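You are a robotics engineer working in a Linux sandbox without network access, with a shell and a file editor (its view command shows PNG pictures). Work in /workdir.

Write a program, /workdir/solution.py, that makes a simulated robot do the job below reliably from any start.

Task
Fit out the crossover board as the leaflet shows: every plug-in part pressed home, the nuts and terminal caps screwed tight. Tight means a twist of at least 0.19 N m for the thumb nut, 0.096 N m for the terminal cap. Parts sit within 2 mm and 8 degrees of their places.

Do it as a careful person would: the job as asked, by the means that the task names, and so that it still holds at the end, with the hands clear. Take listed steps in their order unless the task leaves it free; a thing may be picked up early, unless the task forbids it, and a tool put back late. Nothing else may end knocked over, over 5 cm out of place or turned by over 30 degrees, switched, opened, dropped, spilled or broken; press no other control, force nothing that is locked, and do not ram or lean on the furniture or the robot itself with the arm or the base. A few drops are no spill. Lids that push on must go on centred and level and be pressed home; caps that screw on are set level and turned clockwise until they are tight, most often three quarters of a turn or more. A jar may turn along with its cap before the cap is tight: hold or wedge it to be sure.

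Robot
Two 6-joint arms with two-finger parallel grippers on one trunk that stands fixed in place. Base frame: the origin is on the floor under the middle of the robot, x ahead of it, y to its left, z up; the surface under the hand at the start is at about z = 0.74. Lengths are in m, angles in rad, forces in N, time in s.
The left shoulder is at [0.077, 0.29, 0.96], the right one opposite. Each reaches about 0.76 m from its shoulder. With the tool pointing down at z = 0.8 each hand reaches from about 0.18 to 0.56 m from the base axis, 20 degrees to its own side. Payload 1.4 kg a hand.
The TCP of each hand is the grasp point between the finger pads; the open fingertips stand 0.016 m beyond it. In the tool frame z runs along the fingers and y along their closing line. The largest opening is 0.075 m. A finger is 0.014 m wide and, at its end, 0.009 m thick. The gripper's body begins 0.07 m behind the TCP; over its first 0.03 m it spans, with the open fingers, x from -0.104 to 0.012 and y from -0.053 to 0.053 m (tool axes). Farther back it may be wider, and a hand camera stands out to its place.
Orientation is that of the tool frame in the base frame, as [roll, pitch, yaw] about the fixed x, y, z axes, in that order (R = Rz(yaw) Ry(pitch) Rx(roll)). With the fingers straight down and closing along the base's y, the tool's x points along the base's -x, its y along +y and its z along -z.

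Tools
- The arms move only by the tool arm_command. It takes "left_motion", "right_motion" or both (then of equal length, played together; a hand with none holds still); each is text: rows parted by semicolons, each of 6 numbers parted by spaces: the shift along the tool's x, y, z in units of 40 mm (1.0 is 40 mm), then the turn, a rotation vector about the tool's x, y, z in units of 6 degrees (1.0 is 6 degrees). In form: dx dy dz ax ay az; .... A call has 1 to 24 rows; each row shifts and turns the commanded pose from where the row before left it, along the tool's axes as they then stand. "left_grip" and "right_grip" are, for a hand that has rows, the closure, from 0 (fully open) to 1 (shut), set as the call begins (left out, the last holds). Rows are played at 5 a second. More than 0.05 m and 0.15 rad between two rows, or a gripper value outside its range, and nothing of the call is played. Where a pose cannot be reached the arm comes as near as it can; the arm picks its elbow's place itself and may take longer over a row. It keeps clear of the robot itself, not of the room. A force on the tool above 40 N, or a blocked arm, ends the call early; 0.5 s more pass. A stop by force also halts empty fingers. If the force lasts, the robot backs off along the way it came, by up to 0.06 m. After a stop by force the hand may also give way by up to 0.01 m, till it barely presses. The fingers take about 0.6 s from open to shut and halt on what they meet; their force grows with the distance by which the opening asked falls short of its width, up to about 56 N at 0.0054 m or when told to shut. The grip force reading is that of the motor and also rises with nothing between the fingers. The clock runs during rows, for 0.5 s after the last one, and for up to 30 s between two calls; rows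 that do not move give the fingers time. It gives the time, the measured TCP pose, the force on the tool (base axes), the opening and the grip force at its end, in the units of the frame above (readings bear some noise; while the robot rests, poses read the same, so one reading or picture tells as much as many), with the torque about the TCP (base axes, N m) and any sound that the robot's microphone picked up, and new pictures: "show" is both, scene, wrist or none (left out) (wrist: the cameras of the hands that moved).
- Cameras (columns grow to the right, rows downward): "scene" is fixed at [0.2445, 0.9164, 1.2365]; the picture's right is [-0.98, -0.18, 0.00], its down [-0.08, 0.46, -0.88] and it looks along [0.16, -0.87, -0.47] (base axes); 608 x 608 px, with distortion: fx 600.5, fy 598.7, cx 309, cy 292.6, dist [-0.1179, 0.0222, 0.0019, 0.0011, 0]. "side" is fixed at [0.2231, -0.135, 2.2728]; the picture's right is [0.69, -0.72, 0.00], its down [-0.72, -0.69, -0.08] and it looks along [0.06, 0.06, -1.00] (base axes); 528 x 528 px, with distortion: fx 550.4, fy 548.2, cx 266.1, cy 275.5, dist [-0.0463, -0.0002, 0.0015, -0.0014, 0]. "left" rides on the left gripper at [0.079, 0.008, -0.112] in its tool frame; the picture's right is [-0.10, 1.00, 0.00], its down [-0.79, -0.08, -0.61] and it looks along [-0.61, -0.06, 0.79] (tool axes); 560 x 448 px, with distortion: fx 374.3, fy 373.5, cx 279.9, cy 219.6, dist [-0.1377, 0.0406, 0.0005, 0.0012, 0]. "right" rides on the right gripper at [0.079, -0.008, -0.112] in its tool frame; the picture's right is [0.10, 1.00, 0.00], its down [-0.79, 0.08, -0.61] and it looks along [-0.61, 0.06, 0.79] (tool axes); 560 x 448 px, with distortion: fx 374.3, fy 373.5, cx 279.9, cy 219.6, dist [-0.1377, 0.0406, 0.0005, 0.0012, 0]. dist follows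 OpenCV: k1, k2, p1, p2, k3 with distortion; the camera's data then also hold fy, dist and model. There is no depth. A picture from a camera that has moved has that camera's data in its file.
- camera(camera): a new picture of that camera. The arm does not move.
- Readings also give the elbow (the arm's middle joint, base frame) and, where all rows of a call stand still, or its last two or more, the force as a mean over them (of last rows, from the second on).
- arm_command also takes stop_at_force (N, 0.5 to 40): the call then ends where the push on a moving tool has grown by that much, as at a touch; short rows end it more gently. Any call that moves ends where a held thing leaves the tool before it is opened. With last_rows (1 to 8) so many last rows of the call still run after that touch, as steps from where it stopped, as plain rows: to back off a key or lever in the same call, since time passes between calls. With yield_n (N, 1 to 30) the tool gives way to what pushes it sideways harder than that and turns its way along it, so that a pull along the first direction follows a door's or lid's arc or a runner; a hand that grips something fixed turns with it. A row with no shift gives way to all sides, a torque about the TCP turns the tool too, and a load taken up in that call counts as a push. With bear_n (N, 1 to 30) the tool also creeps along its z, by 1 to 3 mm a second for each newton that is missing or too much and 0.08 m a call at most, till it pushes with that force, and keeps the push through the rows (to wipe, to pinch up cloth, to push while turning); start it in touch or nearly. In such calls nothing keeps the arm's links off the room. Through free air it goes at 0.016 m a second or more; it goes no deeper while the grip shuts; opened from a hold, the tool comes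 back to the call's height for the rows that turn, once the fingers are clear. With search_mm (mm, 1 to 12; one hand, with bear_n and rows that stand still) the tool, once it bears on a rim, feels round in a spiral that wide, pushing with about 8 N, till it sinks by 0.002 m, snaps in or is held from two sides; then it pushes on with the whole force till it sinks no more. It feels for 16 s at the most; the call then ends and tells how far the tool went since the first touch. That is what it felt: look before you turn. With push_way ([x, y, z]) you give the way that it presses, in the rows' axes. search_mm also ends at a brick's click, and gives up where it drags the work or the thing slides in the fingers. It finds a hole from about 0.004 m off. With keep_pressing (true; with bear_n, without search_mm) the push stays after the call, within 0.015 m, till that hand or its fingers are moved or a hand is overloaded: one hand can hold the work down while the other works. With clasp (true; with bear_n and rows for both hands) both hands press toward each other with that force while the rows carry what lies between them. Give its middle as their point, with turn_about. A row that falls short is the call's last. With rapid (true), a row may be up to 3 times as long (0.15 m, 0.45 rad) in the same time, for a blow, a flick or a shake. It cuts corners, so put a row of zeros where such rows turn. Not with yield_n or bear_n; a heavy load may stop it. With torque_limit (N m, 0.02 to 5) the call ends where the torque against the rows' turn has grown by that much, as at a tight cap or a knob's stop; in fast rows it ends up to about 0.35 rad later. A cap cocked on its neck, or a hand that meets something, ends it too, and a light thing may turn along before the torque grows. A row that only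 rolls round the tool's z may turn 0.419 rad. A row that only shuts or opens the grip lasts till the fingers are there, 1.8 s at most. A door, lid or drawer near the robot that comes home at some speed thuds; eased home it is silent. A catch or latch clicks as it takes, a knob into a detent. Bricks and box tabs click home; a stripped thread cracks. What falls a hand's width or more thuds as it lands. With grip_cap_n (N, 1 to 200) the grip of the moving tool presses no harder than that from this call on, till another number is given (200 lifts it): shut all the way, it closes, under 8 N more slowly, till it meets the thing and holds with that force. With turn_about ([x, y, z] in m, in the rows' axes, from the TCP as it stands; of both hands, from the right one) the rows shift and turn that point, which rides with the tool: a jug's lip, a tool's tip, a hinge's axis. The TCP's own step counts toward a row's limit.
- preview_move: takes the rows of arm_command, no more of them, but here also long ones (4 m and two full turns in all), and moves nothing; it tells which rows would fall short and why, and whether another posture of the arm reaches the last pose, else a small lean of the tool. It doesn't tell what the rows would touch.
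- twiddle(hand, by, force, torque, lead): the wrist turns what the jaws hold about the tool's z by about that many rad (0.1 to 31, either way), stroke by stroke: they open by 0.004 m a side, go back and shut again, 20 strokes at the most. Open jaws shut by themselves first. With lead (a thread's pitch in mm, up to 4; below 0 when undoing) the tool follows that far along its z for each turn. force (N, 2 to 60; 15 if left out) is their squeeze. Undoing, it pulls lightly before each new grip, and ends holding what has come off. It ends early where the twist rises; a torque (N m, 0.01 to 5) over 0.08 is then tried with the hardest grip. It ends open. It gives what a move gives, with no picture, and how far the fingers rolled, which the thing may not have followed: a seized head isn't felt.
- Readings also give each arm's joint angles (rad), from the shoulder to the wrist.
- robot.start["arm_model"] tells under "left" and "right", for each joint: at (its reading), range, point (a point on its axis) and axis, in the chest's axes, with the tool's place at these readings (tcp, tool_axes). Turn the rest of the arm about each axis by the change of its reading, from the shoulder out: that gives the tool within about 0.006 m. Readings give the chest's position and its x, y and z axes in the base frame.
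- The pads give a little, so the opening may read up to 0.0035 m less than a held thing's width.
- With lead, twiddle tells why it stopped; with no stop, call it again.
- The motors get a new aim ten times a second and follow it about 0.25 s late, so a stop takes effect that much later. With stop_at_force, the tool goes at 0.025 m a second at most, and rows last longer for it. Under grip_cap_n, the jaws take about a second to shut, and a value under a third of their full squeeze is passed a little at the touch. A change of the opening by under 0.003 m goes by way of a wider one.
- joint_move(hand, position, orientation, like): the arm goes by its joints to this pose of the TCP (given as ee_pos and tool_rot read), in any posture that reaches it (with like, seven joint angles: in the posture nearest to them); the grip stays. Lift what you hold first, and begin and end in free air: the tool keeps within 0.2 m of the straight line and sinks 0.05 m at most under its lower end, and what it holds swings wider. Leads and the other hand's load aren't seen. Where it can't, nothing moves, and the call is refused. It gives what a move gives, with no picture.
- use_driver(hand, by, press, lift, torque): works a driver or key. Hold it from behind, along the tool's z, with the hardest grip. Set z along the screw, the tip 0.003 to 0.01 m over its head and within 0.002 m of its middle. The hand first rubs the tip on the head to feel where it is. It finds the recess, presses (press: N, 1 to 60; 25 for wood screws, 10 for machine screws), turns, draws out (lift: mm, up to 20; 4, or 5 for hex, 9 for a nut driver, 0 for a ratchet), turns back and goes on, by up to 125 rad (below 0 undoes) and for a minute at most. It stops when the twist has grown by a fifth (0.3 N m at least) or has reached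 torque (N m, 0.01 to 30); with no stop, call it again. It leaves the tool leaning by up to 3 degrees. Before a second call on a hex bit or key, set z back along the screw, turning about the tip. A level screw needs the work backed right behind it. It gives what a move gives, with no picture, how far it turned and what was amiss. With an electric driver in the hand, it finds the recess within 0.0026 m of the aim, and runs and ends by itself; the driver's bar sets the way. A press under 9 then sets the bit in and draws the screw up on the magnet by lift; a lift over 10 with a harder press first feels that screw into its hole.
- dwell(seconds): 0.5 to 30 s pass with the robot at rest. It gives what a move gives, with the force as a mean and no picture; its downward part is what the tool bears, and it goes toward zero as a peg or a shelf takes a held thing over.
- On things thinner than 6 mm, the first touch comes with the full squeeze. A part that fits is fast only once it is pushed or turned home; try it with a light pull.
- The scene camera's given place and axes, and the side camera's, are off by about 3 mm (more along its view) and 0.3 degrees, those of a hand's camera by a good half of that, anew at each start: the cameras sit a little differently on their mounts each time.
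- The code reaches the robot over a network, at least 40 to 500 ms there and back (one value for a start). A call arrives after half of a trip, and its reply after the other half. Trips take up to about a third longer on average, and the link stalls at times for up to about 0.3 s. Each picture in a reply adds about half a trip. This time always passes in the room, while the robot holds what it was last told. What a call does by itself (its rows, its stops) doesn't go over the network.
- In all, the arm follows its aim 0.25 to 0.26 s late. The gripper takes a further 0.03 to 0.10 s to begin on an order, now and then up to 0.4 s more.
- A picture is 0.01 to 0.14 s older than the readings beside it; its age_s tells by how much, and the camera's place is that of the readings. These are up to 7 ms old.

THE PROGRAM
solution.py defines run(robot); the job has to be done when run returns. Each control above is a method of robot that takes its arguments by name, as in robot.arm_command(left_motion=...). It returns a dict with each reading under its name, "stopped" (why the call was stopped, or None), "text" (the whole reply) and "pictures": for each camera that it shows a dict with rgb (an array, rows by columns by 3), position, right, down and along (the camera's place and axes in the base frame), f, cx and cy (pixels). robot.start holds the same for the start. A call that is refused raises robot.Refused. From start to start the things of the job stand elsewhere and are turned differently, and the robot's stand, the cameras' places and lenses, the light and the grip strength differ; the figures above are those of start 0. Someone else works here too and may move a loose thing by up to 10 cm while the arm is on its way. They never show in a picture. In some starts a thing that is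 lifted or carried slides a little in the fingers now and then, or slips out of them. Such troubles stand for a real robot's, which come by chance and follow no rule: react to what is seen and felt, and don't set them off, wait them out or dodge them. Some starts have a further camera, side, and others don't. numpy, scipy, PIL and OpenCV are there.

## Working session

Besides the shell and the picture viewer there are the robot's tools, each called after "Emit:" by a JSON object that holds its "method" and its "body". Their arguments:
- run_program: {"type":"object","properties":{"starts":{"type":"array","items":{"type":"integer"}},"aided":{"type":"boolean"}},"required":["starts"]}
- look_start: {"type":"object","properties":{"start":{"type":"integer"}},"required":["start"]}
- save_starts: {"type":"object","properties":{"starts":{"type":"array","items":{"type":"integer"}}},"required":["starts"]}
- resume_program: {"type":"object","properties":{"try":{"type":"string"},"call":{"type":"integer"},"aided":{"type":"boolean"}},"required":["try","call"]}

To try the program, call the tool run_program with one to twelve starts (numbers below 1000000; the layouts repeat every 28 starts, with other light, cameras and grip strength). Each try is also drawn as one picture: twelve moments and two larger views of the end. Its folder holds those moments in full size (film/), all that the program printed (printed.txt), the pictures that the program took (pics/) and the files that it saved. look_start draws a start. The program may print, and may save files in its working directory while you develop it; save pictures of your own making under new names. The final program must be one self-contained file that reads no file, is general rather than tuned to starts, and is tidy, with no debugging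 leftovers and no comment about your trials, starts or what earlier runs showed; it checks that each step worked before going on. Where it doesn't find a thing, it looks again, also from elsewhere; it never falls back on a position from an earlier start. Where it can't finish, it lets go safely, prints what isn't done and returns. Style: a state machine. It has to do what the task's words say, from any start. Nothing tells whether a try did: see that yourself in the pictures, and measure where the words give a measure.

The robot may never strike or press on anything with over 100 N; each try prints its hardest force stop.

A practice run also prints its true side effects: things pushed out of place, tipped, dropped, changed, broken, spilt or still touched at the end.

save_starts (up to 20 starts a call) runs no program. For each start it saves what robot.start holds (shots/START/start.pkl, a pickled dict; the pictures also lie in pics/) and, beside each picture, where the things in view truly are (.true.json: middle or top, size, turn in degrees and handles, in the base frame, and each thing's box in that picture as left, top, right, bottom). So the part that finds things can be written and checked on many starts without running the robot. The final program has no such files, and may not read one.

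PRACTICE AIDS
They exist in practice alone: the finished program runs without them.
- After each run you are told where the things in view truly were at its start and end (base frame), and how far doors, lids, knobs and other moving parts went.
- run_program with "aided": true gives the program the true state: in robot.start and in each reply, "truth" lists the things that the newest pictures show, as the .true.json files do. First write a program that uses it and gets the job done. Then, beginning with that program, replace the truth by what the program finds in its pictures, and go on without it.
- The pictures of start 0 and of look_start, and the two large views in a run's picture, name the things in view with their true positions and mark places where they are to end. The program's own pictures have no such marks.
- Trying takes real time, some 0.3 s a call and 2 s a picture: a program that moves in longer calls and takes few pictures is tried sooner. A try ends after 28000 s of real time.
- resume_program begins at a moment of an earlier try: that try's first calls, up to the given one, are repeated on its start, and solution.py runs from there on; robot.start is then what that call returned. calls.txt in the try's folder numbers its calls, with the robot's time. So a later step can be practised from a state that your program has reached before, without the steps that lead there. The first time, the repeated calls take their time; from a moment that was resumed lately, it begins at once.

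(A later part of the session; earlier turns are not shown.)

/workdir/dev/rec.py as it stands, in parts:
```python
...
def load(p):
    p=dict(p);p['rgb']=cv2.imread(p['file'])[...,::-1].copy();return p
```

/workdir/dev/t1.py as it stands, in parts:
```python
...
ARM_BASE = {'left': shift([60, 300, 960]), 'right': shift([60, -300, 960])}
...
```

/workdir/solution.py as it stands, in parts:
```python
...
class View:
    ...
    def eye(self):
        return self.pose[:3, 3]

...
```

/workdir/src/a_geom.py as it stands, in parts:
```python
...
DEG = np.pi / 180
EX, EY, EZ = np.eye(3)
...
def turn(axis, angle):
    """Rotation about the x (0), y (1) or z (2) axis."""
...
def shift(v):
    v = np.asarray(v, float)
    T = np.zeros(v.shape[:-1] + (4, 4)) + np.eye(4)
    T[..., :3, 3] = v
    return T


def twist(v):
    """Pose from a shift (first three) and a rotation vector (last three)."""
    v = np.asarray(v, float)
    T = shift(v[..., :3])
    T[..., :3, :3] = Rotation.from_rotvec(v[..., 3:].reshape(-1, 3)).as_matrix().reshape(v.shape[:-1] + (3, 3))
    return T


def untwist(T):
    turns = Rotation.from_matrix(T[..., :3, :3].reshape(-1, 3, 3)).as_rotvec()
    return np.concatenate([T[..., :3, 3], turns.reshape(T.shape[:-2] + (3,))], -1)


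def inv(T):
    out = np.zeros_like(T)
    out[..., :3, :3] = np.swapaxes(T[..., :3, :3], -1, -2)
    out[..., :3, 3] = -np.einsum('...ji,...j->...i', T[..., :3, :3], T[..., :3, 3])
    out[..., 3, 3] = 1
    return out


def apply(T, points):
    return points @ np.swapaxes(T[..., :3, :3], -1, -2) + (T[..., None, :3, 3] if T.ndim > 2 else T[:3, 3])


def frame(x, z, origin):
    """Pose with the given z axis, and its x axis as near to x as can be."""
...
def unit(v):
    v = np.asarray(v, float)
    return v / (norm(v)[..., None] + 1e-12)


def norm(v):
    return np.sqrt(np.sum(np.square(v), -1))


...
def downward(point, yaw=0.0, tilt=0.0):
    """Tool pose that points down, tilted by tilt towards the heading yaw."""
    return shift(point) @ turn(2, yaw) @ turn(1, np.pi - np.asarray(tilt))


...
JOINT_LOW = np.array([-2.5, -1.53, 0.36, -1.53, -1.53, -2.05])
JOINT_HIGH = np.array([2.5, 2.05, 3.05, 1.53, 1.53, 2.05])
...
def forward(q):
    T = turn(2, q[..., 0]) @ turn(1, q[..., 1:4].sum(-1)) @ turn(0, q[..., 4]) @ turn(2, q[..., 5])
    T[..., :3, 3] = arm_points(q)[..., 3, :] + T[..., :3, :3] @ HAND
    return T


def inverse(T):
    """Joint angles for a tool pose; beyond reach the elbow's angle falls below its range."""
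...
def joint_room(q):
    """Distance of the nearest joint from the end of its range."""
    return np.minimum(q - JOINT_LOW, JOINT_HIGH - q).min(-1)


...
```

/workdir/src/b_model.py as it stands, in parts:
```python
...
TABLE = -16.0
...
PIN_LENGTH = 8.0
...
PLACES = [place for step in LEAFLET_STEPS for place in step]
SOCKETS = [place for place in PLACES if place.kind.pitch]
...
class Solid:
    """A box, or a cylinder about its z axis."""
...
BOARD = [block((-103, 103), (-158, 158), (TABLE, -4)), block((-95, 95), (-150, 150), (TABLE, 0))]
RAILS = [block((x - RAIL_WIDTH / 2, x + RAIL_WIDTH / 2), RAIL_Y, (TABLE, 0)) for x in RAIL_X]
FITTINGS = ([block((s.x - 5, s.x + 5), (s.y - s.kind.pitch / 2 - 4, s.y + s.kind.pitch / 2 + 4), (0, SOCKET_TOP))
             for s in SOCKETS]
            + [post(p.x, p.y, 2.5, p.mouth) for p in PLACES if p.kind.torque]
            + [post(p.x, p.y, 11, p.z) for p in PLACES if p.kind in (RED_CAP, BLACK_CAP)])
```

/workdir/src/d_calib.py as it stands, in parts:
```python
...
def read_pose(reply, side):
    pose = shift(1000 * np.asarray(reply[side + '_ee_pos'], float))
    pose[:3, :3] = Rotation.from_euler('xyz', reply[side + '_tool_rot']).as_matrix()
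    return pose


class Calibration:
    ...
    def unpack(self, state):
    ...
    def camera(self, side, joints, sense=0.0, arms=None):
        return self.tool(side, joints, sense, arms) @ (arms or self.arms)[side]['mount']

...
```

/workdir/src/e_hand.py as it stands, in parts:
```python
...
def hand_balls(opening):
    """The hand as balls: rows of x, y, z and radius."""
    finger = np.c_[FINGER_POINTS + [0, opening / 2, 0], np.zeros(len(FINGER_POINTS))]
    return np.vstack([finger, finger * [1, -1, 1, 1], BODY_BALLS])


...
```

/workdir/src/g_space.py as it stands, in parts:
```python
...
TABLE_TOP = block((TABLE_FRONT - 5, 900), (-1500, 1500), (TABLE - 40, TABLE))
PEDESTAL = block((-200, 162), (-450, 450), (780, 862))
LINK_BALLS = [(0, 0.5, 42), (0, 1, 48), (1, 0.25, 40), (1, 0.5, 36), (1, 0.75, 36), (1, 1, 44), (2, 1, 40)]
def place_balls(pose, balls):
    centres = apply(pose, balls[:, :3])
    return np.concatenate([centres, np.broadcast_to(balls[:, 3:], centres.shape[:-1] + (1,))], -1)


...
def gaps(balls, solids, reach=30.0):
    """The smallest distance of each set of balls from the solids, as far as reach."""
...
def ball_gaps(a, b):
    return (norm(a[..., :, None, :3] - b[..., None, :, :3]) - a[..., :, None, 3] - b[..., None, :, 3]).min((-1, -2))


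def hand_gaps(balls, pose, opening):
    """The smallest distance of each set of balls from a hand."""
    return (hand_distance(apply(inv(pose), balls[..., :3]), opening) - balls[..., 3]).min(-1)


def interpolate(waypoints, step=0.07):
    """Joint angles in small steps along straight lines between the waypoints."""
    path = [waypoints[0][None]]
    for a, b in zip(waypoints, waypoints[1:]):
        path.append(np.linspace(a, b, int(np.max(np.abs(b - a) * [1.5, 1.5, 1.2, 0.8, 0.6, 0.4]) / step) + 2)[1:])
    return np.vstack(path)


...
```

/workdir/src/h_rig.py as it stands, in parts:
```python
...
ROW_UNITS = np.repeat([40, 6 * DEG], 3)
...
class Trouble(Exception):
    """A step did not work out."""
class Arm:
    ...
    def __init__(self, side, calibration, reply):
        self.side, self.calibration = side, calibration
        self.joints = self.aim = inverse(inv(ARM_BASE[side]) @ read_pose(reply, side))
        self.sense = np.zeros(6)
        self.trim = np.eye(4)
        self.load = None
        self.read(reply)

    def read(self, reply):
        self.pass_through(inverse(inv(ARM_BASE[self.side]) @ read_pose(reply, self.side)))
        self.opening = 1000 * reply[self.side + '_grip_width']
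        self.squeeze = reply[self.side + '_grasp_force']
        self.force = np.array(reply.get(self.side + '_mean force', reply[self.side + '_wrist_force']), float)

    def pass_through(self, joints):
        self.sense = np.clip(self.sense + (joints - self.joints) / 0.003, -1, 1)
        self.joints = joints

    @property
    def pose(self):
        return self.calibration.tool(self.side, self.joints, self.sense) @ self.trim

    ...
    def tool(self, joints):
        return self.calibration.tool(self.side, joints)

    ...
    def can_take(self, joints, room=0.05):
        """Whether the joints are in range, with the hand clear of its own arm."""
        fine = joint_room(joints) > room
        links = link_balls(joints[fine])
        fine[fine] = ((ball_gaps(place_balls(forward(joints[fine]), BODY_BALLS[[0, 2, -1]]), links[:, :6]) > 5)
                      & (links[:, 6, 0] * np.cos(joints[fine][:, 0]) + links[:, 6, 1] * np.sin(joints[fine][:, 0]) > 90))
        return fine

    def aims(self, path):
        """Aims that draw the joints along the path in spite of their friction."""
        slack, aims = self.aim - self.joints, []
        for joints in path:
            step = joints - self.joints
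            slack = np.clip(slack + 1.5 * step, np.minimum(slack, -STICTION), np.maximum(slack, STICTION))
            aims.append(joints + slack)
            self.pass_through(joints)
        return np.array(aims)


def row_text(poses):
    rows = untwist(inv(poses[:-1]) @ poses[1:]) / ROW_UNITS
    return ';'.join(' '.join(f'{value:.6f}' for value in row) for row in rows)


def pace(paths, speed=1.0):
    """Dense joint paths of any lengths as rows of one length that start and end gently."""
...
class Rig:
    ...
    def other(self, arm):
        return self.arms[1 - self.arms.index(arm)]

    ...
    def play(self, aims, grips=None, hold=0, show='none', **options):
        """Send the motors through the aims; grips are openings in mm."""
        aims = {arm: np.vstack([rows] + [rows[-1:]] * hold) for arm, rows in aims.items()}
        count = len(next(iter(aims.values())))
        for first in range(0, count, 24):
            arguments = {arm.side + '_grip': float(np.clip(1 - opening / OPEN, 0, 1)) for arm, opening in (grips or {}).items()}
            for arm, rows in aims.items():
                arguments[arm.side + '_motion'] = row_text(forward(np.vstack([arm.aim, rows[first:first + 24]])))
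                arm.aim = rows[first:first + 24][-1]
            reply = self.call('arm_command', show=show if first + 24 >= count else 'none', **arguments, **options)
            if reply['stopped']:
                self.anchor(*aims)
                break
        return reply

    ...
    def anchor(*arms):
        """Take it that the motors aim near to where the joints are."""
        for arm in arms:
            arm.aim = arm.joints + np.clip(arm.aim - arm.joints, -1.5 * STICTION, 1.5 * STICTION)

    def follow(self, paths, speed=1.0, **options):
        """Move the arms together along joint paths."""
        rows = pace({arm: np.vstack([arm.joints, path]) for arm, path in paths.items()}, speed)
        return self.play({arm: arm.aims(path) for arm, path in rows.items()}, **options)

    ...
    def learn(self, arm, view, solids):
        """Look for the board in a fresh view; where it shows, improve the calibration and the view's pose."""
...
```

```bash
cd /workdir && python - <<'E'
s=open('src/h_rig.py').read()
s=s.replace('''        self.sense = np.zeros(6)
''','''        self.heading = self.sense = np.zeros(6)
''')
s=s.replace('''        self.pass_through(inverse(inv(ARM_BASE[self.side]) @ read_pose(reply, self.side)))
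''','''        joints = inverse(inv(ARM_BASE[self.side]) @ read_pose(reply, self.side))
        self.sense = np.clip(self.sense + self.heading * np.abs(joints - self.joints) / 0.003, -1, 1)
        self.joints = joints
''')
s=s.replace('''    def pass_through(self, joints):
        self.sense = np.clip(self.sense + (joints - self.joints) / 0.003, -1, 1)
        self.joints = joints
''','''    def aim_through(self, aims):
        """The rows of arm_command that take the motors through these aims."""
        aims = np.vstack([self.aim, aims])
        for step in np.diff(aims, axis=0):
            self.heading = np.where(np.abs(step) > 0.0005, np.sign(step), self.heading)
        self.aim = aims[-1]
        poses = forward(aims)
        rows = untwist(inv(poses[:-1]) @ poses[1:]) / ROW_UNITS
        return ';'.join(' '.join(f'{value:.6f}' for value in row) for row in rows)
''')
s=s.replace('''        for joints in path:
            step = joints - self.joints
''','''        for joints, step in zip(path, np.diff(np.vstack([self.joints, path]), axis=0)):
''').replace('''            self.pass_through(joints)
''','')
s=s.replace('''def row_text(poses):
    rows = untwist(inv(poses[:-1]) @ poses[1:]) / ROW_UNITS
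    return ';'.join(' '.join(f'{value:.6f}' for value in row) for row in rows)


''','')
s=s.replace('''                arguments[arm.side + '_motion'] = row_text(forward(np.vstack([arm.aim, rows[first:first + 24]])))
                arm.aim = rows[first:first + 24][-1]
''','''                arguments[arm.side + '_motion'] = arm.aim_through(rows[first:first + 24])
''')
open('src/h_rig.py','w').write(s)
E
cat > src/i_move.py <<'E'
from h_rig import *


# ------------------------------------------------------- moving about the bench

PARKED = {side: inverse(inv(ARM_BASE[side]) @ downward([290, 440 * sign, 1000], 0.3 * sign))
          for side, sign in zip(SIDES, (1, -1))}
TRAVEL_GAP = 14.0


class Part:
    """A part, with its pose on the bench or in a hand; rough means that only its whereabouts are known."""

    def __init__(self, kind, pose, rough=False):
        self.kind, self.pose, self.rough = kind, pose, rough
        self.in_hand = None
        self.place = None

    @property
    def solids(self):
        kind = self.kind
        if self.rough and kind.pitch:
            return [Solid(shift(self.pose[:3, 3]), [norm(kind.half[1:]) + 5] * 2 + [15], True)]
        body = Solid(self.pose, kind.half + 2 * self.rough, kind.round)
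        if not kind.pitch or self.place:
            return [body]
        pins = self.pose @ shift([0, 0, -kind.half[2] - PIN_LENGTH / 2])
        return [body, Solid(pins, [1, kind.pitch / 2 + 1, PIN_LENGTH / 2])]


class Mover(Rig):
    """The rig, with what it knows of the things around it."""

    def __init__(self, robot):
        super().__init__(robot)
        self.parts = []
        self.backdrop = []
        self.random = np.random.default_rng(0)

    def things(self, skip=None):
        """What stands on the board and the table."""
        return FITTINGS + [solid for part in self.parts if part is not skip and part.in_hand is None for solid in part.solids]

    def obstacles(self, skip=None):
        pedestal = Solid(self.calibration.arms['base'] @ PEDESTAL.pose, PEDESTAL.half)
        return [TABLE_TOP, pedestal] + self.backdrop + BOARD + RAILS + self.things(skip)

    def room(self, arm, joints, opening=None, skip=None):
        """How far the arm keeps from the obstacles at each set of joint angles."""
        return gaps(arm.balls(joints, opening)[..., 1:, :], self.obstacles(skip))

    @staticmethod
    def room_between(a, a_joints, b, b_joints):
        """How far two arms keep from each other."""
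        a_balls, b_balls, links = a.balls(a_joints), b.balls(b_joints), len(LINK_BALLS) + 2
        return np.min([hand_gaps(a_balls, b.tool(b_joints), b.opening), hand_gaps(b_balls, a.tool(a_joints), a.opening),
                       ball_gaps(a_balls[..., :links, :], b_balls[..., :links, :]) - 10], 0)

    def raised(self, arm, joints, height):
        lifted = self.calibration.joints(arm.side, shift([0, 0, height]) @ arm.tool(joints))
        return lifted if joint_room(lifted) > 0.02 else np.clip(joints + np.array([0, -1.5, 1, 0, 0, 0]) * height / 400,
                                                                JOINT_LOW + 0.03, JOINT_HIGH - 0.03)

    def routes(self, arm, goal, opening=None):
        """Joint paths to the goal that keep clear of the obstacles, the plainest first."""
        start = arm.joints
        detours = [[]]
        for height in (50, 110):
            up, over = self.raised(arm, start, height), self.raised(arm, goal, height)
            detours += [[self.raised(arm, (start + goal) / 2, height)], [up], [over], [up, over]]
        detours += [[up, PARKED[arm.side], over]]
        detours += [[up, (up + over) / 2 + self.random.normal(0, 0.4, 6), over] for _ in range(25)]
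        for detour in detours:
            path = interpolate([start] + detour + [goal])
            if arm.can_take(path[2:-2], -0.03).all():
                room = self.room(arm, path, opening)
                if keeps_clear(room, TRAVEL_GAP):
                    yield path

    def travel(self, goals, grips=None, **options):
        """Take one arm or both to joint angles; an arm without a goal makes way if it has to."""
        grips = grips or {}
        goals = {arm: goals.get(arm, arm.joints) for arm in self.arms} | goals
        moving = [arm for arm in self.arms if goals[arm] is not arm.joints]
        openings = {arm: max(arm.opening, grips.get(arm, 0)) for arm in self.arms}
        paths = {arm: next(self.routes(arm, goals[arm], openings[arm]), None) for arm in moving}
        if any(path is None for path in paths.values()):
            raise Trouble('there is no clear way')
        if not self.pass_each_other(paths):
            idle = self.other(moving[0]) if len(moving) == 1 else None
            aside = {idle: next(self.routes(idle, PARKED[idle.side]), idle.joints[None])} if idle else {}
            if not (idle and self.pass_each_other(paths | aside)):
                return self.travel_in_turn({arm: goals[arm] for arm in moving}, grips, **options)
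            paths |= aside
        return self.run_paths(paths, grips, **options)

    def run_paths(self, paths, grips=None, **options):
        for arm in paths:
            arm.trim = np.eye(4)
        reply = self.follow(paths, grips={arm: grips[arm] for arm in grips or {} if arm in paths}, hold=1, **options)
        self.anchor(*paths)
        if reply['stopped']:
            raise Trouble('a move was stopped: ' + reply['stopped'])
        return reply

    def pass_each_other(self, paths):
        rows = pace({arm: paths.get(arm, np.array([arm.joints] * 2)) for arm in self.arms}, 0.6)
        a, b = (np.vstack([arm.joints, rows[arm]]) for arm in self.arms)
        return keeps_clear(self.room_between(self.arms[0], a, self.arms[1], b), 20)

    def travel_in_turn(self, goals, grips, **options):
        """Park whichever arm is in the way, then move one arm after the other."""
        waiting, reply = list(goals), None
        unparked = [arm for arm in self.arms[::-1] if arm not in goals] + waiting[::-1]
        while waiting:
            moves = [(arm, goals[arm], waiting) for arm in waiting] + [(arm, PARKED[arm.side], unparked) for arm in unparked]
            for arm, goal, queue in moves:
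                others = [each for each in waiting if each is not arm]
                blocked = self.room_between(arm, goal, self.other(arm), self.other(arm).joints) < 2
                if blocked or (queue is unparked and arm in goals and arm not in waiting):
                    continue
                routes = islice(self.routes(arm, goal, max(arm.opening, grips.get(arm, 0))), 8)
                path = next((path for path in routes if self.pass_each_other({arm: path})), None)
                if path is not None:
                    last = queue is waiting and not others
                    reply = self.run_paths({arm: path}, grips, **(options if last else {}))
                    queue.remove(arm)
                    break
            else:
                raise Trouble('the arms are in each other\'s way')
        return reply

    def look(self, arm, reply=None):
        """A view from a hand's camera: the picture in the reply, or else a new one."""
        picture = (reply or {}).get('pictures', {}).get(arm.side)
        view = self.view(arm, picture or self.robot.camera(camera=arm.side)['pictures'][arm.side])
        carried = [Solid(each.pose @ each.load.in_hand, each.load.kind.half + 2, each.load.kind.round)
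                   for each in self.arms if each.load]
        self.learn(arm, view, self.things() + carried + [self.other(arm).hand] * self.are_close())
        return view

    def are_close(self):
        return bool(norm(self.arms[0].pose[:3, 3] - self.arms[1].pose[:3, 3]) < 330)

    def viewpoint(self, arm, target, distances=(180, 240), elevations=(55, 88), apart_from=(), aims=(2, 19)):
        """Joint angles, near the present ones, at which the hand's camera has the target ahead of its fingers."""
        draw = lambda low, high: self.random.uniform(low, high, 3000)
        bearing = turn(2, draw(-np.pi, np.pi)) @ turn(1, (90 + draw(*elevations)) * DEG)
        cameras = (shift(target) @ bearing @ shift(-draw(*distances)[:, None] * EZ) @ turn(2, draw(-np.pi, np.pi))
                   @ turn(0, -draw(*aims) * DEG))
        joints = self.calibration.joints(arm.side, cameras @ inv(arm.mount))
        cost = norm((joints - arm.joints) * [2, 2, 1.5, 1, 1, 0.7]) + 0.004 * norm(cameras[:, :3, 3] - target)
        cost += 2 * np.maximum(0.6 + (cameras @ inv(arm.mount))[:, 2, 2], 0)
        for view in apart_from:
            cost += 6 * np.maximum(0.55 - norm(unit(view.eye - target) + bearing[:, :3, 2]), 0)
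        order = np.flatnonzero(arm.can_take(joints, 0.06))
        order = order[np.argsort(cost[order])]
        for batch in (order[:8], order[8:80]):
            clear = batch[self.room(arm, joints[batch], OPEN if not arm.load else None) > 20] if len(batch) else []
            if len(clear):
                return joints[clear[0]]
        return None


def keeps_clear(room, gap):
    """Whether a path keeps the gap, or near its ends at least no less than the ends themselves."""
    steps = np.arange(len(room))
    return bool(np.all(room >= np.minimum(gap, np.minimum(room[0] + steps, room[-1] + steps[::-1]) - 1.5)))
E
sed -i 's/^from h_rig import \*/from h_rig import *\nfrom itertools import islice/' src/i_move.py
cat > src/j_grasp.py <<'E'
from i_move import *


# ------------------------------------------------------------------- grasps
# A grasp is the tool's pose in the part's frame.

APPROACH = 42.0
MARGINS = (7.0, 4.5, 3.0)


class Grasps:
    """A set of grasps of one kind of part, each with the width held and a cost."""

    def __init__(self, kind, poses, cost=None):
        self.kind, self.poses = kind, poses
        self.width = np.full(len(poses), float(kind.size[0])) if kind.round else np.abs(poses[:, :3, 1]) @ kind.size
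        self.cost = np.zeros(len(poses)) if cost is None else cost

    def __len__(self):
        return len(self.poses)

    def __getitem__(self, which):
        return Grasps(self.kind, self.poses[which], self.cost[which])

    def best(self, count):
        return self[np.argsort(self.cost)[:count]]

    def firmness(self):
        """The area (mm2) of the part's flank that lies well inside the pads."""
        half = self.kind.half
        up, across = np.linspace(-0.95, 0.95, 12), np.linspace(-0.9, 0.9, 1 if self.kind.round else 8)
        breadth = np.full(len(self), 5.0) if self.kind.round else half[:2].sum() - self.width / 2
        sideways = np.cross(self.poses[:, :3, 1], EZ) * (breadth * (not self.kind.round))[:, None]
        points = (up[:, None, None] * half[2] * EZ + across[:, None] * sideways[:, None, None]).reshape(len(self), -1, 3)
        x, _, z = np.moveaxis(apply(inv(self.poses), points), -1, 0)
        depth = np.min([7 - np.abs(x), FINGER_TIP - z, z + 8], 0)
        return np.clip(depth / 3, 0, 1).mean(1) * 4 * half[2] * breadth


def grasp_family(kind, closings, approach, tilts, offsets, depth_step):
    """Grasps that close along the given axes and come from near the given direction, all in the part's frame."""
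    reach = norm(kind.half)
    places = shift([[x, 0, z] for x in offsets for z in np.arange(-reach - 12, reach - 8, depth_step)])
    turns = np.array([frame(np.cross(closing, approach), approach - closing * (closing @ approach), np.zeros(3))
                      for closing in closings])
    grasps = Grasps(kind, ((turns[:, None] @ turn(1, np.array(tilts) * DEG))[:, :, None] @ places).reshape(-1, 4, 4))
    firmness = grasps.firmness()
    grasps.cost = 60 / (firmness + 1)
    return grasps[firmness > 24]


def closing_axes(kind, count=12):
    angles = np.arange(count if kind.round else 4) * 2 * np.pi / (count if kind.round else 4)
    return np.stack([np.cos(angles), np.sin(angles), 0 * angles], -1)


def per_direction(grasps, count):
    """The cheapest few grasps for each direction of the tool."""
    order = np.argsort(grasps.cost, kind='stable')
    _, group = np.unique(np.round(grasps.poses[order, :3, 1:3].reshape(-1, 6), 2) + 0.0, axis=0, return_inverse=True)
    same = group.ravel()[:, None] == np.arange(group.max(initial=0) + 1)
    return order[np.sum(np.cumsum(same, 0) * same, 1) <= count]


def hands_apart(kind, grasp, others):
    """How far two hands keep from each other when the part goes from the grasp to each of the others."""
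    width = Grasps(kind, grasp[None]).width[0]
    relative = inv(grasp) @ others.poses
    room = np.full(len(others), -1.0)
    for taken in np.unique(others.width.round()):
        which = np.flatnonzero(others.width.round() == taken)
        gap = np.full(len(which), np.inf)
        for giver, taker, back in ((width, taken + 2 * MARGINS[1], 0), (width + 2 * MARGINS[2], taken, 0),
                                   (width, taken + 2 * MARGINS[1], 15), (width + 2 * MARGINS[2], taken, -15)):
            live = gap > 1
            poses = shift([0, 0, -min(back, 0)]) @ relative[which[live]] @ shift([0, 0, -max(back, 0)])
            gap[live] = np.minimum(gap[live], np.minimum(
                hand_gaps(place_balls(poses, hand_balls(taker)), np.eye(4), giver),
                hand_gaps(place_balls(inv(poses), hand_balls(giver)), np.eye(4), taker)))
        room[which] = gap
    return room


class Planner(Mover):
    """Chooses how to take a part, and how to pass it between the hands until one can fit it."""

    def posture_cost(self, arm, tools, lift):
        """What speaks against each tool pose, which has to be in reach also when lifted; infinite if out of reach."""
        joints = self.calibration.joints(arm.side, np.stack([tools, lift @ tools]))
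        fine = arm.can_take(joints[0], 0.03) & (joint_room(joints[1]) > 0.03)
        return np.where(fine, 0.04 / np.maximum(joint_room(joints).min(0), 0.01), np.inf), joints[0]

    def hand_room(self, tools, openings, obstacles):
        """How far the hand keeps from the obstacles on its way in; only the fingertips may go down to the table."""
        balls = np.array([hand_balls(opening) for opening in openings]).reshape(len(tools), -1, 4)
        room = np.full(len(tools), np.inf)
        for back in (0, 8, 20):
            balls_there = np.concatenate([apply(tools @ shift([0, 0, -back]), balls[..., :3]), balls[..., 3:]], -1)
            balls_there[..., 3] += np.clip(0.08 * (6 - balls[..., 2]), 0, 6)
            room = np.minimum(room, gaps(balls_there, obstacles[1:], 8.0))
            room = np.minimum(room, 5 * gaps(balls_there, obstacles[:1], 2.0))
        return room

    def sift(self, arm, grasps, pose, lift, margins, skip):
        """The grasps of a part at this pose that the arm can take, with their costs and the fingers' margins."""
        tools = pose @ grasps.poses
        tips = apply(tools, np.array([[-6, 0, FINGER_TIP], [6, 0, FINGER_TIP]]))
        grasps = grasps[(tips[..., 2].min(1) > TABLE + 0.5) & (tools[:, 2, 2] < -0.6)]
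        tools = pose @ grasps.poses
        grasps.cost = grasps.cost + self.posture_cost(arm, tools, lift)[0] + 5 * (1 + tools[:, 2, 2])
        grasps = grasps[np.isfinite(grasps.cost)]
        grasps = grasps[per_direction(grasps, 14)].best(500)
        margin, obstacles = np.zeros(len(grasps)), self.obstacles(skip)
        for each in margins:
            open_ = np.flatnonzero(margin == 0)
            if len(open_):
                room = self.hand_room(pose @ grasps.poses[open_], np.minimum(grasps.width[open_] + 2 * each, OPEN), obstacles)
                margin[open_[room > 1]] = each
                grasps.cost[open_[room > 1]] += 0.8 / room[room > 1] + 2 / each
        grasps, margin = grasps[margin > 0], margin[margin > 0]
        if len(grasps):
            joints = self.calibration.joints(arm.side, pose @ grasps.poses)
            clear = gaps(arm.links(joints)[:, 1:], obstacles) > 8
            grasps, margin = grasps[clear], margin[clear]
        order = np.argsort(grasps.cost)
        return grasps[order], margin[order]

    def pick_grasps(self, arm, part):
        kind, down = part.kind, -part.pose[2, :3]
        if kind.round and abs(down[2]) < 0.8:
            closings = np.outer([1, -1], unit(np.cross(down, EZ)))
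        else:
            closings = [axis for axis in closing_axes(kind, 24) if abs(axis @ down) < 0.6]
        offsets = (-9, -6, -3, 0, 3, 6, 9) if kind.pitch and len(closings) < 5 else (0,)
        grasps = grasp_family(kind, closings, down, range(-40, 41, 10), offsets, 1.0)
        return self.sift(arm, grasps, part.pose, shift([0, 0, 30]), MARGINS, part)

    def fitting_grasps(self, arm, place):
        """Grasps with which the arm can put a plug-in part into its socket, either way round."""
        kind = place.kind
        grasps = grasp_family(kind, closing_axes(kind), -EZ, (-35, -25, -12, 0, 12, 25, 35), (-4, 0, 4), 2.5)
        grasps = grasps[apply(grasps.poses, FINGER_POINTS)[..., 2].min(1) > 2.5 - kind.half[2]]
        pressed = apply(grasps.poses, np.array([[0, 0, 8.0]]))[:, 0]
        grasps.cost += 0.01 * norm(pressed[:, :2]) ** 2
        grasps = self.sift(arm, grasps, place.pose, shift([0, 0, 30]), MARGINS[2:], None)[0].best(70)
        return Grasps(kind, np.concatenate([grasps.poses, turn(2, np.pi) @ grasps.poses]), np.tile(grasps.cost, 2))

    def meeting(self, giver, grasp, taken):
        """Joint angles at which the giver offers the part, and at which the taker waits to close in; or None."""
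        taker = self.other(giver)
        middle = apply(self.calibration.arms['base'], np.array([0, 0, 0.0]))[1]
        spots = self.random.uniform([-70, middle - 130, 75], [70, middle + 130, 230], (6000, 3))
        parts = twist(np.c_[spots, Rotation.random(6000, self.random).as_rotvec()])
        parts = parts[((parts @ grasp)[:, 2, 2] < 0.35) & ((parts @ taken)[:, 2, 2] < 0.35)]
        cost, stands = 0.002 * parts[:, 2, 3], []
        for arm, tools in ((giver, parts @ grasp), (taker, parts @ taken)):
            joints = self.calibration.joints(arm.side, np.stack([tools, tools @ shift([0, 0, -APPROACH])]))
            room = joint_room(joints).min(0)
            cost += np.where(room > 0.08, 0.08 / np.maximum(room, 0.08) + 0.15 * norm(joints[0] - arm.joints), np.inf)
            stands.append(joints)
        best = np.argsort(cost)[:16]
        best = best[np.isfinite(cost[best])]
        if not len(best):
            return None
        give, take, wait = stands[0][0, best], stands[1][0, best], stands[1][1, best]
        fine = giver.can_take(give) & taker.can_take(take) & (ball_gaps(giver.links(give), taker.links(take)) > 20)
        for arm, joints in ((giver, give), (giver, stands[0][1, best]), (taker, take), (taker, wait)):
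            fine &= self.room(arm, joints) > 20
        fine &= hand_gaps(giver.links(give), taker.tool(take), 40) > 15
        fine &= hand_gaps(taker.links(take), giver.tool(give), 40) > 15
        return (give[fine][0], wait[fine][0]) if fine.any() else None

    def takers(self, giver, kind, grasp, choices, count):
        """The best of the choices that the other hand can take over from the giver's grasp, with their costs."""
        choices = choices[choices.poses[:, :3, 2] @ grasp[:3, 2] < 0.45]
        room = hands_apart(kind, grasp, choices)
        choices.cost = choices.cost + 4 / np.maximum(room, 0.1)
        choices = choices[room > 2]
        choices = choices[per_direction(choices, 1)].best(count)
        for taken, cost in zip(choices.poses, choices.cost):
            if self.meeting(giver, grasp, taken):
                yield taken, cost

    def next_grasp(self, giver, kind, grasp, fitting, twice):
        """The grasp with which the other hand should take the part, and the cost of the way on from there."""
        taker = self.other(giver)
        if not twice:
            return next(self.takers(giver, kind, grasp, fitting[taker], 6), (None, np.inf))
        best = (None, np.inf)
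        for taken, cost in islice(self.takers(giver, kind, grasp, passing_grasps(kind), 30), 12):
            if cost + 3 + fitting[giver].cost.min(initial=np.inf) < best[1]:
                total = cost + 3 + self.next_grasp(taker, kind, taken, fitting, False)[1]
                best = (taken, total) if total < best[1] else best
        return best


@lru_cache(None)
def passing_grasps(kind):
    """Grasps from all sides, for a hand that only holds a part between two others."""
    families = [grasp_family(kind, closing_axes(kind, 8), -EZ, range(0, 360, 22), (-7, -3.5, 0, 3.5, 7), 3.0)]
    grasps = families[0]
    grasps = grasps[(grasps.cost < 1.2) & (grasps.poses[:, 2, 2] > -0.5)]
    grasps.cost = grasps.cost + np.random.default_rng(0).uniform(0, 0.6, len(grasps))
    return grasps[per_direction(grasps, 9)]
E
cat > dev/fake.py <<'E'
import sys;sys.path.insert(0,'/workdir/src')
from j_grasp import *
import pickle,time,json
np.set_printoptions(precision=2,suppress=True,linewidth=200)
class Fake:
    def __init__(s,n): s.start=pickle.load(open(f'/workdir/shots/{n}/start.pkl','rb'))
KINDS={p.kind.name:p.kind for p in PLACES}
def setboard(m,B):
    c=m.calibration;c.state[:3]=(np.array(B)-c.USUAL[:3])/c.SPREAD[:3];c.arms=c.unpack(c.state)
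E
cat > dev/t11.py <<'E'
from fake import *
m=Planner(Fake(0));setboard(m,[385,-31,756]);L,R=m.arms
for place in SOCKETS:
    t=time.time();fit={a:m.fitting_grasps(a,place) for a in m.arms};t1=time.time()-t
    part=Part(place.kind,shift([120,300,TABLE+place.kind.half[0]])@turn(2,np.random.rand()*6.28)@turn(1,np.pi/2))
    t=time.time();picks,margin=m.pick_grasps(L,part);t2=time.time()-t
    print(place.kind.name,[(len(f),f.cost.min(initial=99).round(2)) for f in fit.values()],round(t1,2),len(picks),picks.cost[:3],margin[:3],round(t2,2))
    for k in (0,4,10):
      for twice in (False,True):
        t=time.time();g,c=m.next_grasp(L,place.kind,picks.poses[k],fit,twice)
        print('   ',picks.poses[k][:3,3],picks.poses[k][:3,2],twice,round(c,2),None if g is None else (g[:3,3],g[:3,1],g[:3,2],hands_apart(place.kind,picks.poses[k],Grasps(place.kind,g[None]))),round(time.time()-t,2))
E
cd dev && python t11.py 2>&1 | sed 's/array//g' | cut -c1-190
```

```text
film capacitor [(140, np.float64(1.14)), (140, np.float64(1.26))] 0.12 84 [0.9 0.9 0.9] [7. 7. 7.] 0.13
    [-9.46  0.   -3.  ] [ 1. -0. -0.] False inf None 0.03
    [-9.46  0.   -3.  ] [ 1. -0. -0.] True 6.22 (([  0.  ,  -3.63, -15.43]), ([1., 0., 0.]), ([0.  , 0.44, 0.9 ]), ([5.22])) 0.28
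    [-9.46  0.    6.  ] [ 1. -0. -0.] False inf None 0.03
    [-9.46  0.    6.  ] [ 1. -0. -0.] True 6.09 (([  0.  ,  -3.63, -15.43]), ([1., 0., 0.]), ([0.  , 0.44, 0.9 ]), ([6.25])) 1.22
    [-11.46   0.    -3.  ] [ 1. -0. -0.] False inf None 0.04
    [-11.46   0.    -3.  ] [ 1. -0. -0.] True 6.22 (([  0.  ,  -3.63, -15.43]), ([1., 0., 0.]), ([0.  , 0.44, 0.9 ]), ([5.22])) 0.27
film capacitor [(140, np.float64(1.17)), (140, np.float64(1.16))] 0.08 84 [0.9  0.91 0.91] [7. 7. 7.] 0.07
    [-9.46  0.   -3.  ] [ 1. -0. -0.] False inf None 0.03
    [-9.46  0.   -3.  ] [ 1. -0. -0.] True 6.25 (([  0.  ,  -3.63, -15.43]), ([1., 0., 0.]), ([0.  , 0.44, 0.9 ]), ([5.22])) 0.29
    [-9.46  0.    6.  ] [ 1. -0. -0.] False inf None 0.03
    [-9.46  0.    6.  ] [ 1. -0. -0.] True 6.12 (([  0.  ,  -3.63, -15.43]), ([1., 0., 0.]), ([0.  , 0.44, 0.9 ]), ([6.25])) 1.07
    [-9.46  0.   -9.  ] [ 1. -0. -0.] False inf None 0.03
    [-9.46  0.   -9.  ] [ 1. -0. -0.] True 6.53 (([  0.  ,  -3.63, -15.43]), ([1., 0., 0.]), ([0.  , 0.44, 0.9 ]), ([3.85])) 0.19
box capacitor [(140, np.float64(1.25)), (140, np.float64(1.28))] 0.07 84 [1.04 1.04 1.05] [7. 7. 7.] 0.06
    [-10.64   0.     0.  ] [ 1. -0. -0.] False 2.51 (([-0.  , -3.56, 16.77]), ([-1.,  0.,  0.]), ([ 0.  ,  0.21, -0.98]), ([4.86])) 0.09
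    [-10.64   0.     0.  ] [ 1. -0. -0.] True inf None 0.11
    [-11.64   0.     3.  ] [ 1. -0. -0.] False 2.8 (([-0.  , -3.56, 16.77]), ([-1.,  0.,  0.]), ([ 0.  ,  0.21, -0.98]), ([3.59])) 0.08
    [-11.64   0.     3.  ] [ 1. -0. -0.] True inf None 0.06
    [-11.93   0.     5.15] [ 0.98 -0.   -0.17] False 3.34 (([-0.  , -4.08, 19.21]), ([-1.,  0.,  0.]), ([ 0.  ,  0.21, -0.98]), ([3.1])) 0.07
    [-11.93   0.     5.15] [ 0.98 -0.   -0.17] True inf None 0.06
can capacitor [(140, np.float64(1.17)), (140, np.float64(1.12))] 0.19 84 [1.02 1.02 1.02] [7. 7. 7.] 0.02
    [-7.32  0.   -9.  ] [ 1.  0. -0.] False inf None 0.03
    [-7.32  0.   -9.  ] [ 1.  0. -0.] True inf None 0.13
    [-11.32   0.    -9.  ] [ 1.  0. -0.] False inf None 0.03
    [-11.32   0.    -9.  ] [ 1.  0. -0.] True inf None 0.1
    [-11.32   0.    -6.  ] [ 1.  0. -0.] False inf None 0.03
    [-11.32   0.    -6.  ] [ 1.  0. -0.] True inf None 0.1
link plug [(140, np.float64(1.38)), (140, np.float64(1.22))] 0.07 199 [1.09 1.09 1.1 ] [7. 7. 7.] 0.08
    [-11.87   0.    -3.  ] [ 1. -0. -0.] False inf None 0.03
    [-11.87   0.    -3.  ] [ 1. -0. -0.] True inf None 0.1
    [-10.87   0.     3.  ] [ 1. -0. -0.] False inf None 0.03
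    [-10.87   0.     3.  ] [ 1. -0. -0.] True inf None 0.06
    [-10.87   0.    -6.  ] [ 1. -0. -0.] False inf None 0.03
    [-10.87   0.    -6.  ] [ 1. -0. -0.] True inf None 0.06
cement resistor [(140, np.float64(1.13)), (140, np.float64(1.2))] 0.09 89 [1.08 1.09 1.09] [7. 7. 7.] 0.08
    [-11.34   0.     0.  ] [ 1. -0. -0.] False inf None 0.03
    [-11.34   0.     0.  ] [ 1. -0. -0.] True inf None 0.12
    [-11.34   0.     6.  ] [ 1. -0. -0.] False inf None 0.03
    [-11.34   0.     6.  ] [ 1. -0. -0.] True 6.16 (([  0.  ,   7.57, -11.53]), ([-1.,  0.,  0.]), ([-0.  , -0.74,  0.67]), ([5.28])) 0.9
    [-11.34   0.    -9.  ] [ 1. -0. -0.] False 3.44 (([-0.  , -4.34, 18.76]), ([-1.,  0.,  0.]), ([ 0.  ,  0.42, -0.91]), ([2.69])) 0.07
    [-11.34   0.    -9.  ] [ 1. -0. -0.] True inf None 0.06
power resistor [(140, np.float64(1.09)), (140, np.float64(1.11))] 0.09 84 [1.11 1.11 1.11] [7. 7. 7.] 0.07
    [-11.   0.   0.] [ 1. -0. -0.] False 3.04 (([-0.  , -3.85, 18.1 ]), ([-1.,  0.,  0.]), ([ 0.  ,  0.21, -0.98]), ([2.53])) 0.07
    [-11.   0.   0.] [ 1. -0. -0.] True inf None 0.12
    [-11.   0.   6.] [ 1. -0. -0.] False inf None 0.03
    [-11.   0.   6.] [ 1. -0. -0.] True inf None 0.06
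    [-11.   0.  -9.] [ 1. -0. -0.] False 2.07 (([ 0. ,  0. , 18.5]), ([0., 1., 0.]), ([ 0.,  0., -1.]), ([5.5])) 0.08
    [-11.   0.  -9.] [ 1. -0. -0.] True inf None 0.26
cement resistor [(140, np.float64(1.15)), (140, np.float64(1.14))] 0.08 154 [1.08 1.08 1.08] [7. 7. 7.] 0.09
    [-11.34   0.     0.  ] [ 1. -0. -0.] False 2.34 (([-0.  , -3.4 , 15.98]), ([-1.,  0.,  0.]), ([ 0.  ,  0.21, -0.98]), ([4.39])) 0.08
    [-11.34   0.     0.  ] [ 1. -0. -0.] True inf None 0.06
    [-11.34   0.    -3.  ] [ 1. -0. -0.] False 2.21 (([-0.  , -3.4 , 15.98]), ([-1.,  0.,  0.]), ([ 0.  ,  0.21, -0.98]), ([5.14])) 0.09
    [-11.34   0.    -3.  ] [ 1. -0. -0.] True inf None 0.06
    [-11.34   0.     9.  ] [ 1. -0. -0.] False inf None 0.03
    [-11.34   0.     9.  ] [ 1. -0. -0.] True inf None 0.06
tweeter fuse [(140, np.float64(1.31)), (140, np.float64(1.26))] 0.08 111 [1.24 1.24 1.24] [7. 7. 7.] 0.08
    [-12.31   0.     0.  ] [ 1. -0. -0.] False inf None 0.03
    [-12.31   0.     0.  ] [ 1. -0. -0.] True 6.64 (([  0.  ,  -6.71, -13.76]), ([1., 0., 0.]), ([0.  , 0.44, 0.9 ]), ([4.23])) 0.28
    [-13.31   0.    -3.  ] [ 1. -0. -0.] False inf None 0.03
    [-13.31   0.    -3.  ] [ 1. -0. -0.] True 7.1 (([  0.  ,  -6.71, -13.76]), ([1., 0., 0.]), ([0.  , 0.44, 0.9 ]), ([2.83])) 0.19
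    [-12.59   0.    -5.27] [ 0.98 -0.    0.17] False 2.9 (([ 0.  ,  3.7 , 17.42]), ([ 1., -0.,  0.]), ([-0.  , -0.21, -0.98]), ([3.4])) 0.08
    [-12.59   0.    -5.27] [ 0.98 -0.    0.17] True inf None 0.06
load plug [(140, np.float64(1.32)), (140, np.float64(1.2))] 0.09 84 [0.84 0.85 0.85] [7. 7. 7.] 0.08
    [-8.93  0.   -3.  ] [ 1. -0. -0.] False inf None 0.03
    [-8.93  0.   -3.  ] [ 1. -0. -0.] True 6.15 (([ 0.  , -3.48, -7.13]), ([1., 0., 0.]), ([0.  , 0.44, 0.9 ]), ([5.37])) 0.73
    [-8.93  0.    6.  ] [ 1. -0. -0.] False inf None 0.03
    [-8.93  0.    6.  ] [ 1. -0. -0.] True 5.89 (([  0.  ,   4.25, -10.66]), ([-1.,  0.,  0.]), ([-0.  , -0.07,  1.  ]), ([8.25])) 1.17
    [-7.93  0.    3.  ] [ 1. -0. -0.] False inf None 0.03
    [-7.93  0.    3.  ] [ 1. -0. -0.] True 5.94 (([  0.  ,   4.25, -10.66]), ([-1.,  0.,  0.]), ([-0.  , -0.07,  1.  ]), ([7.46])) 1.15
```

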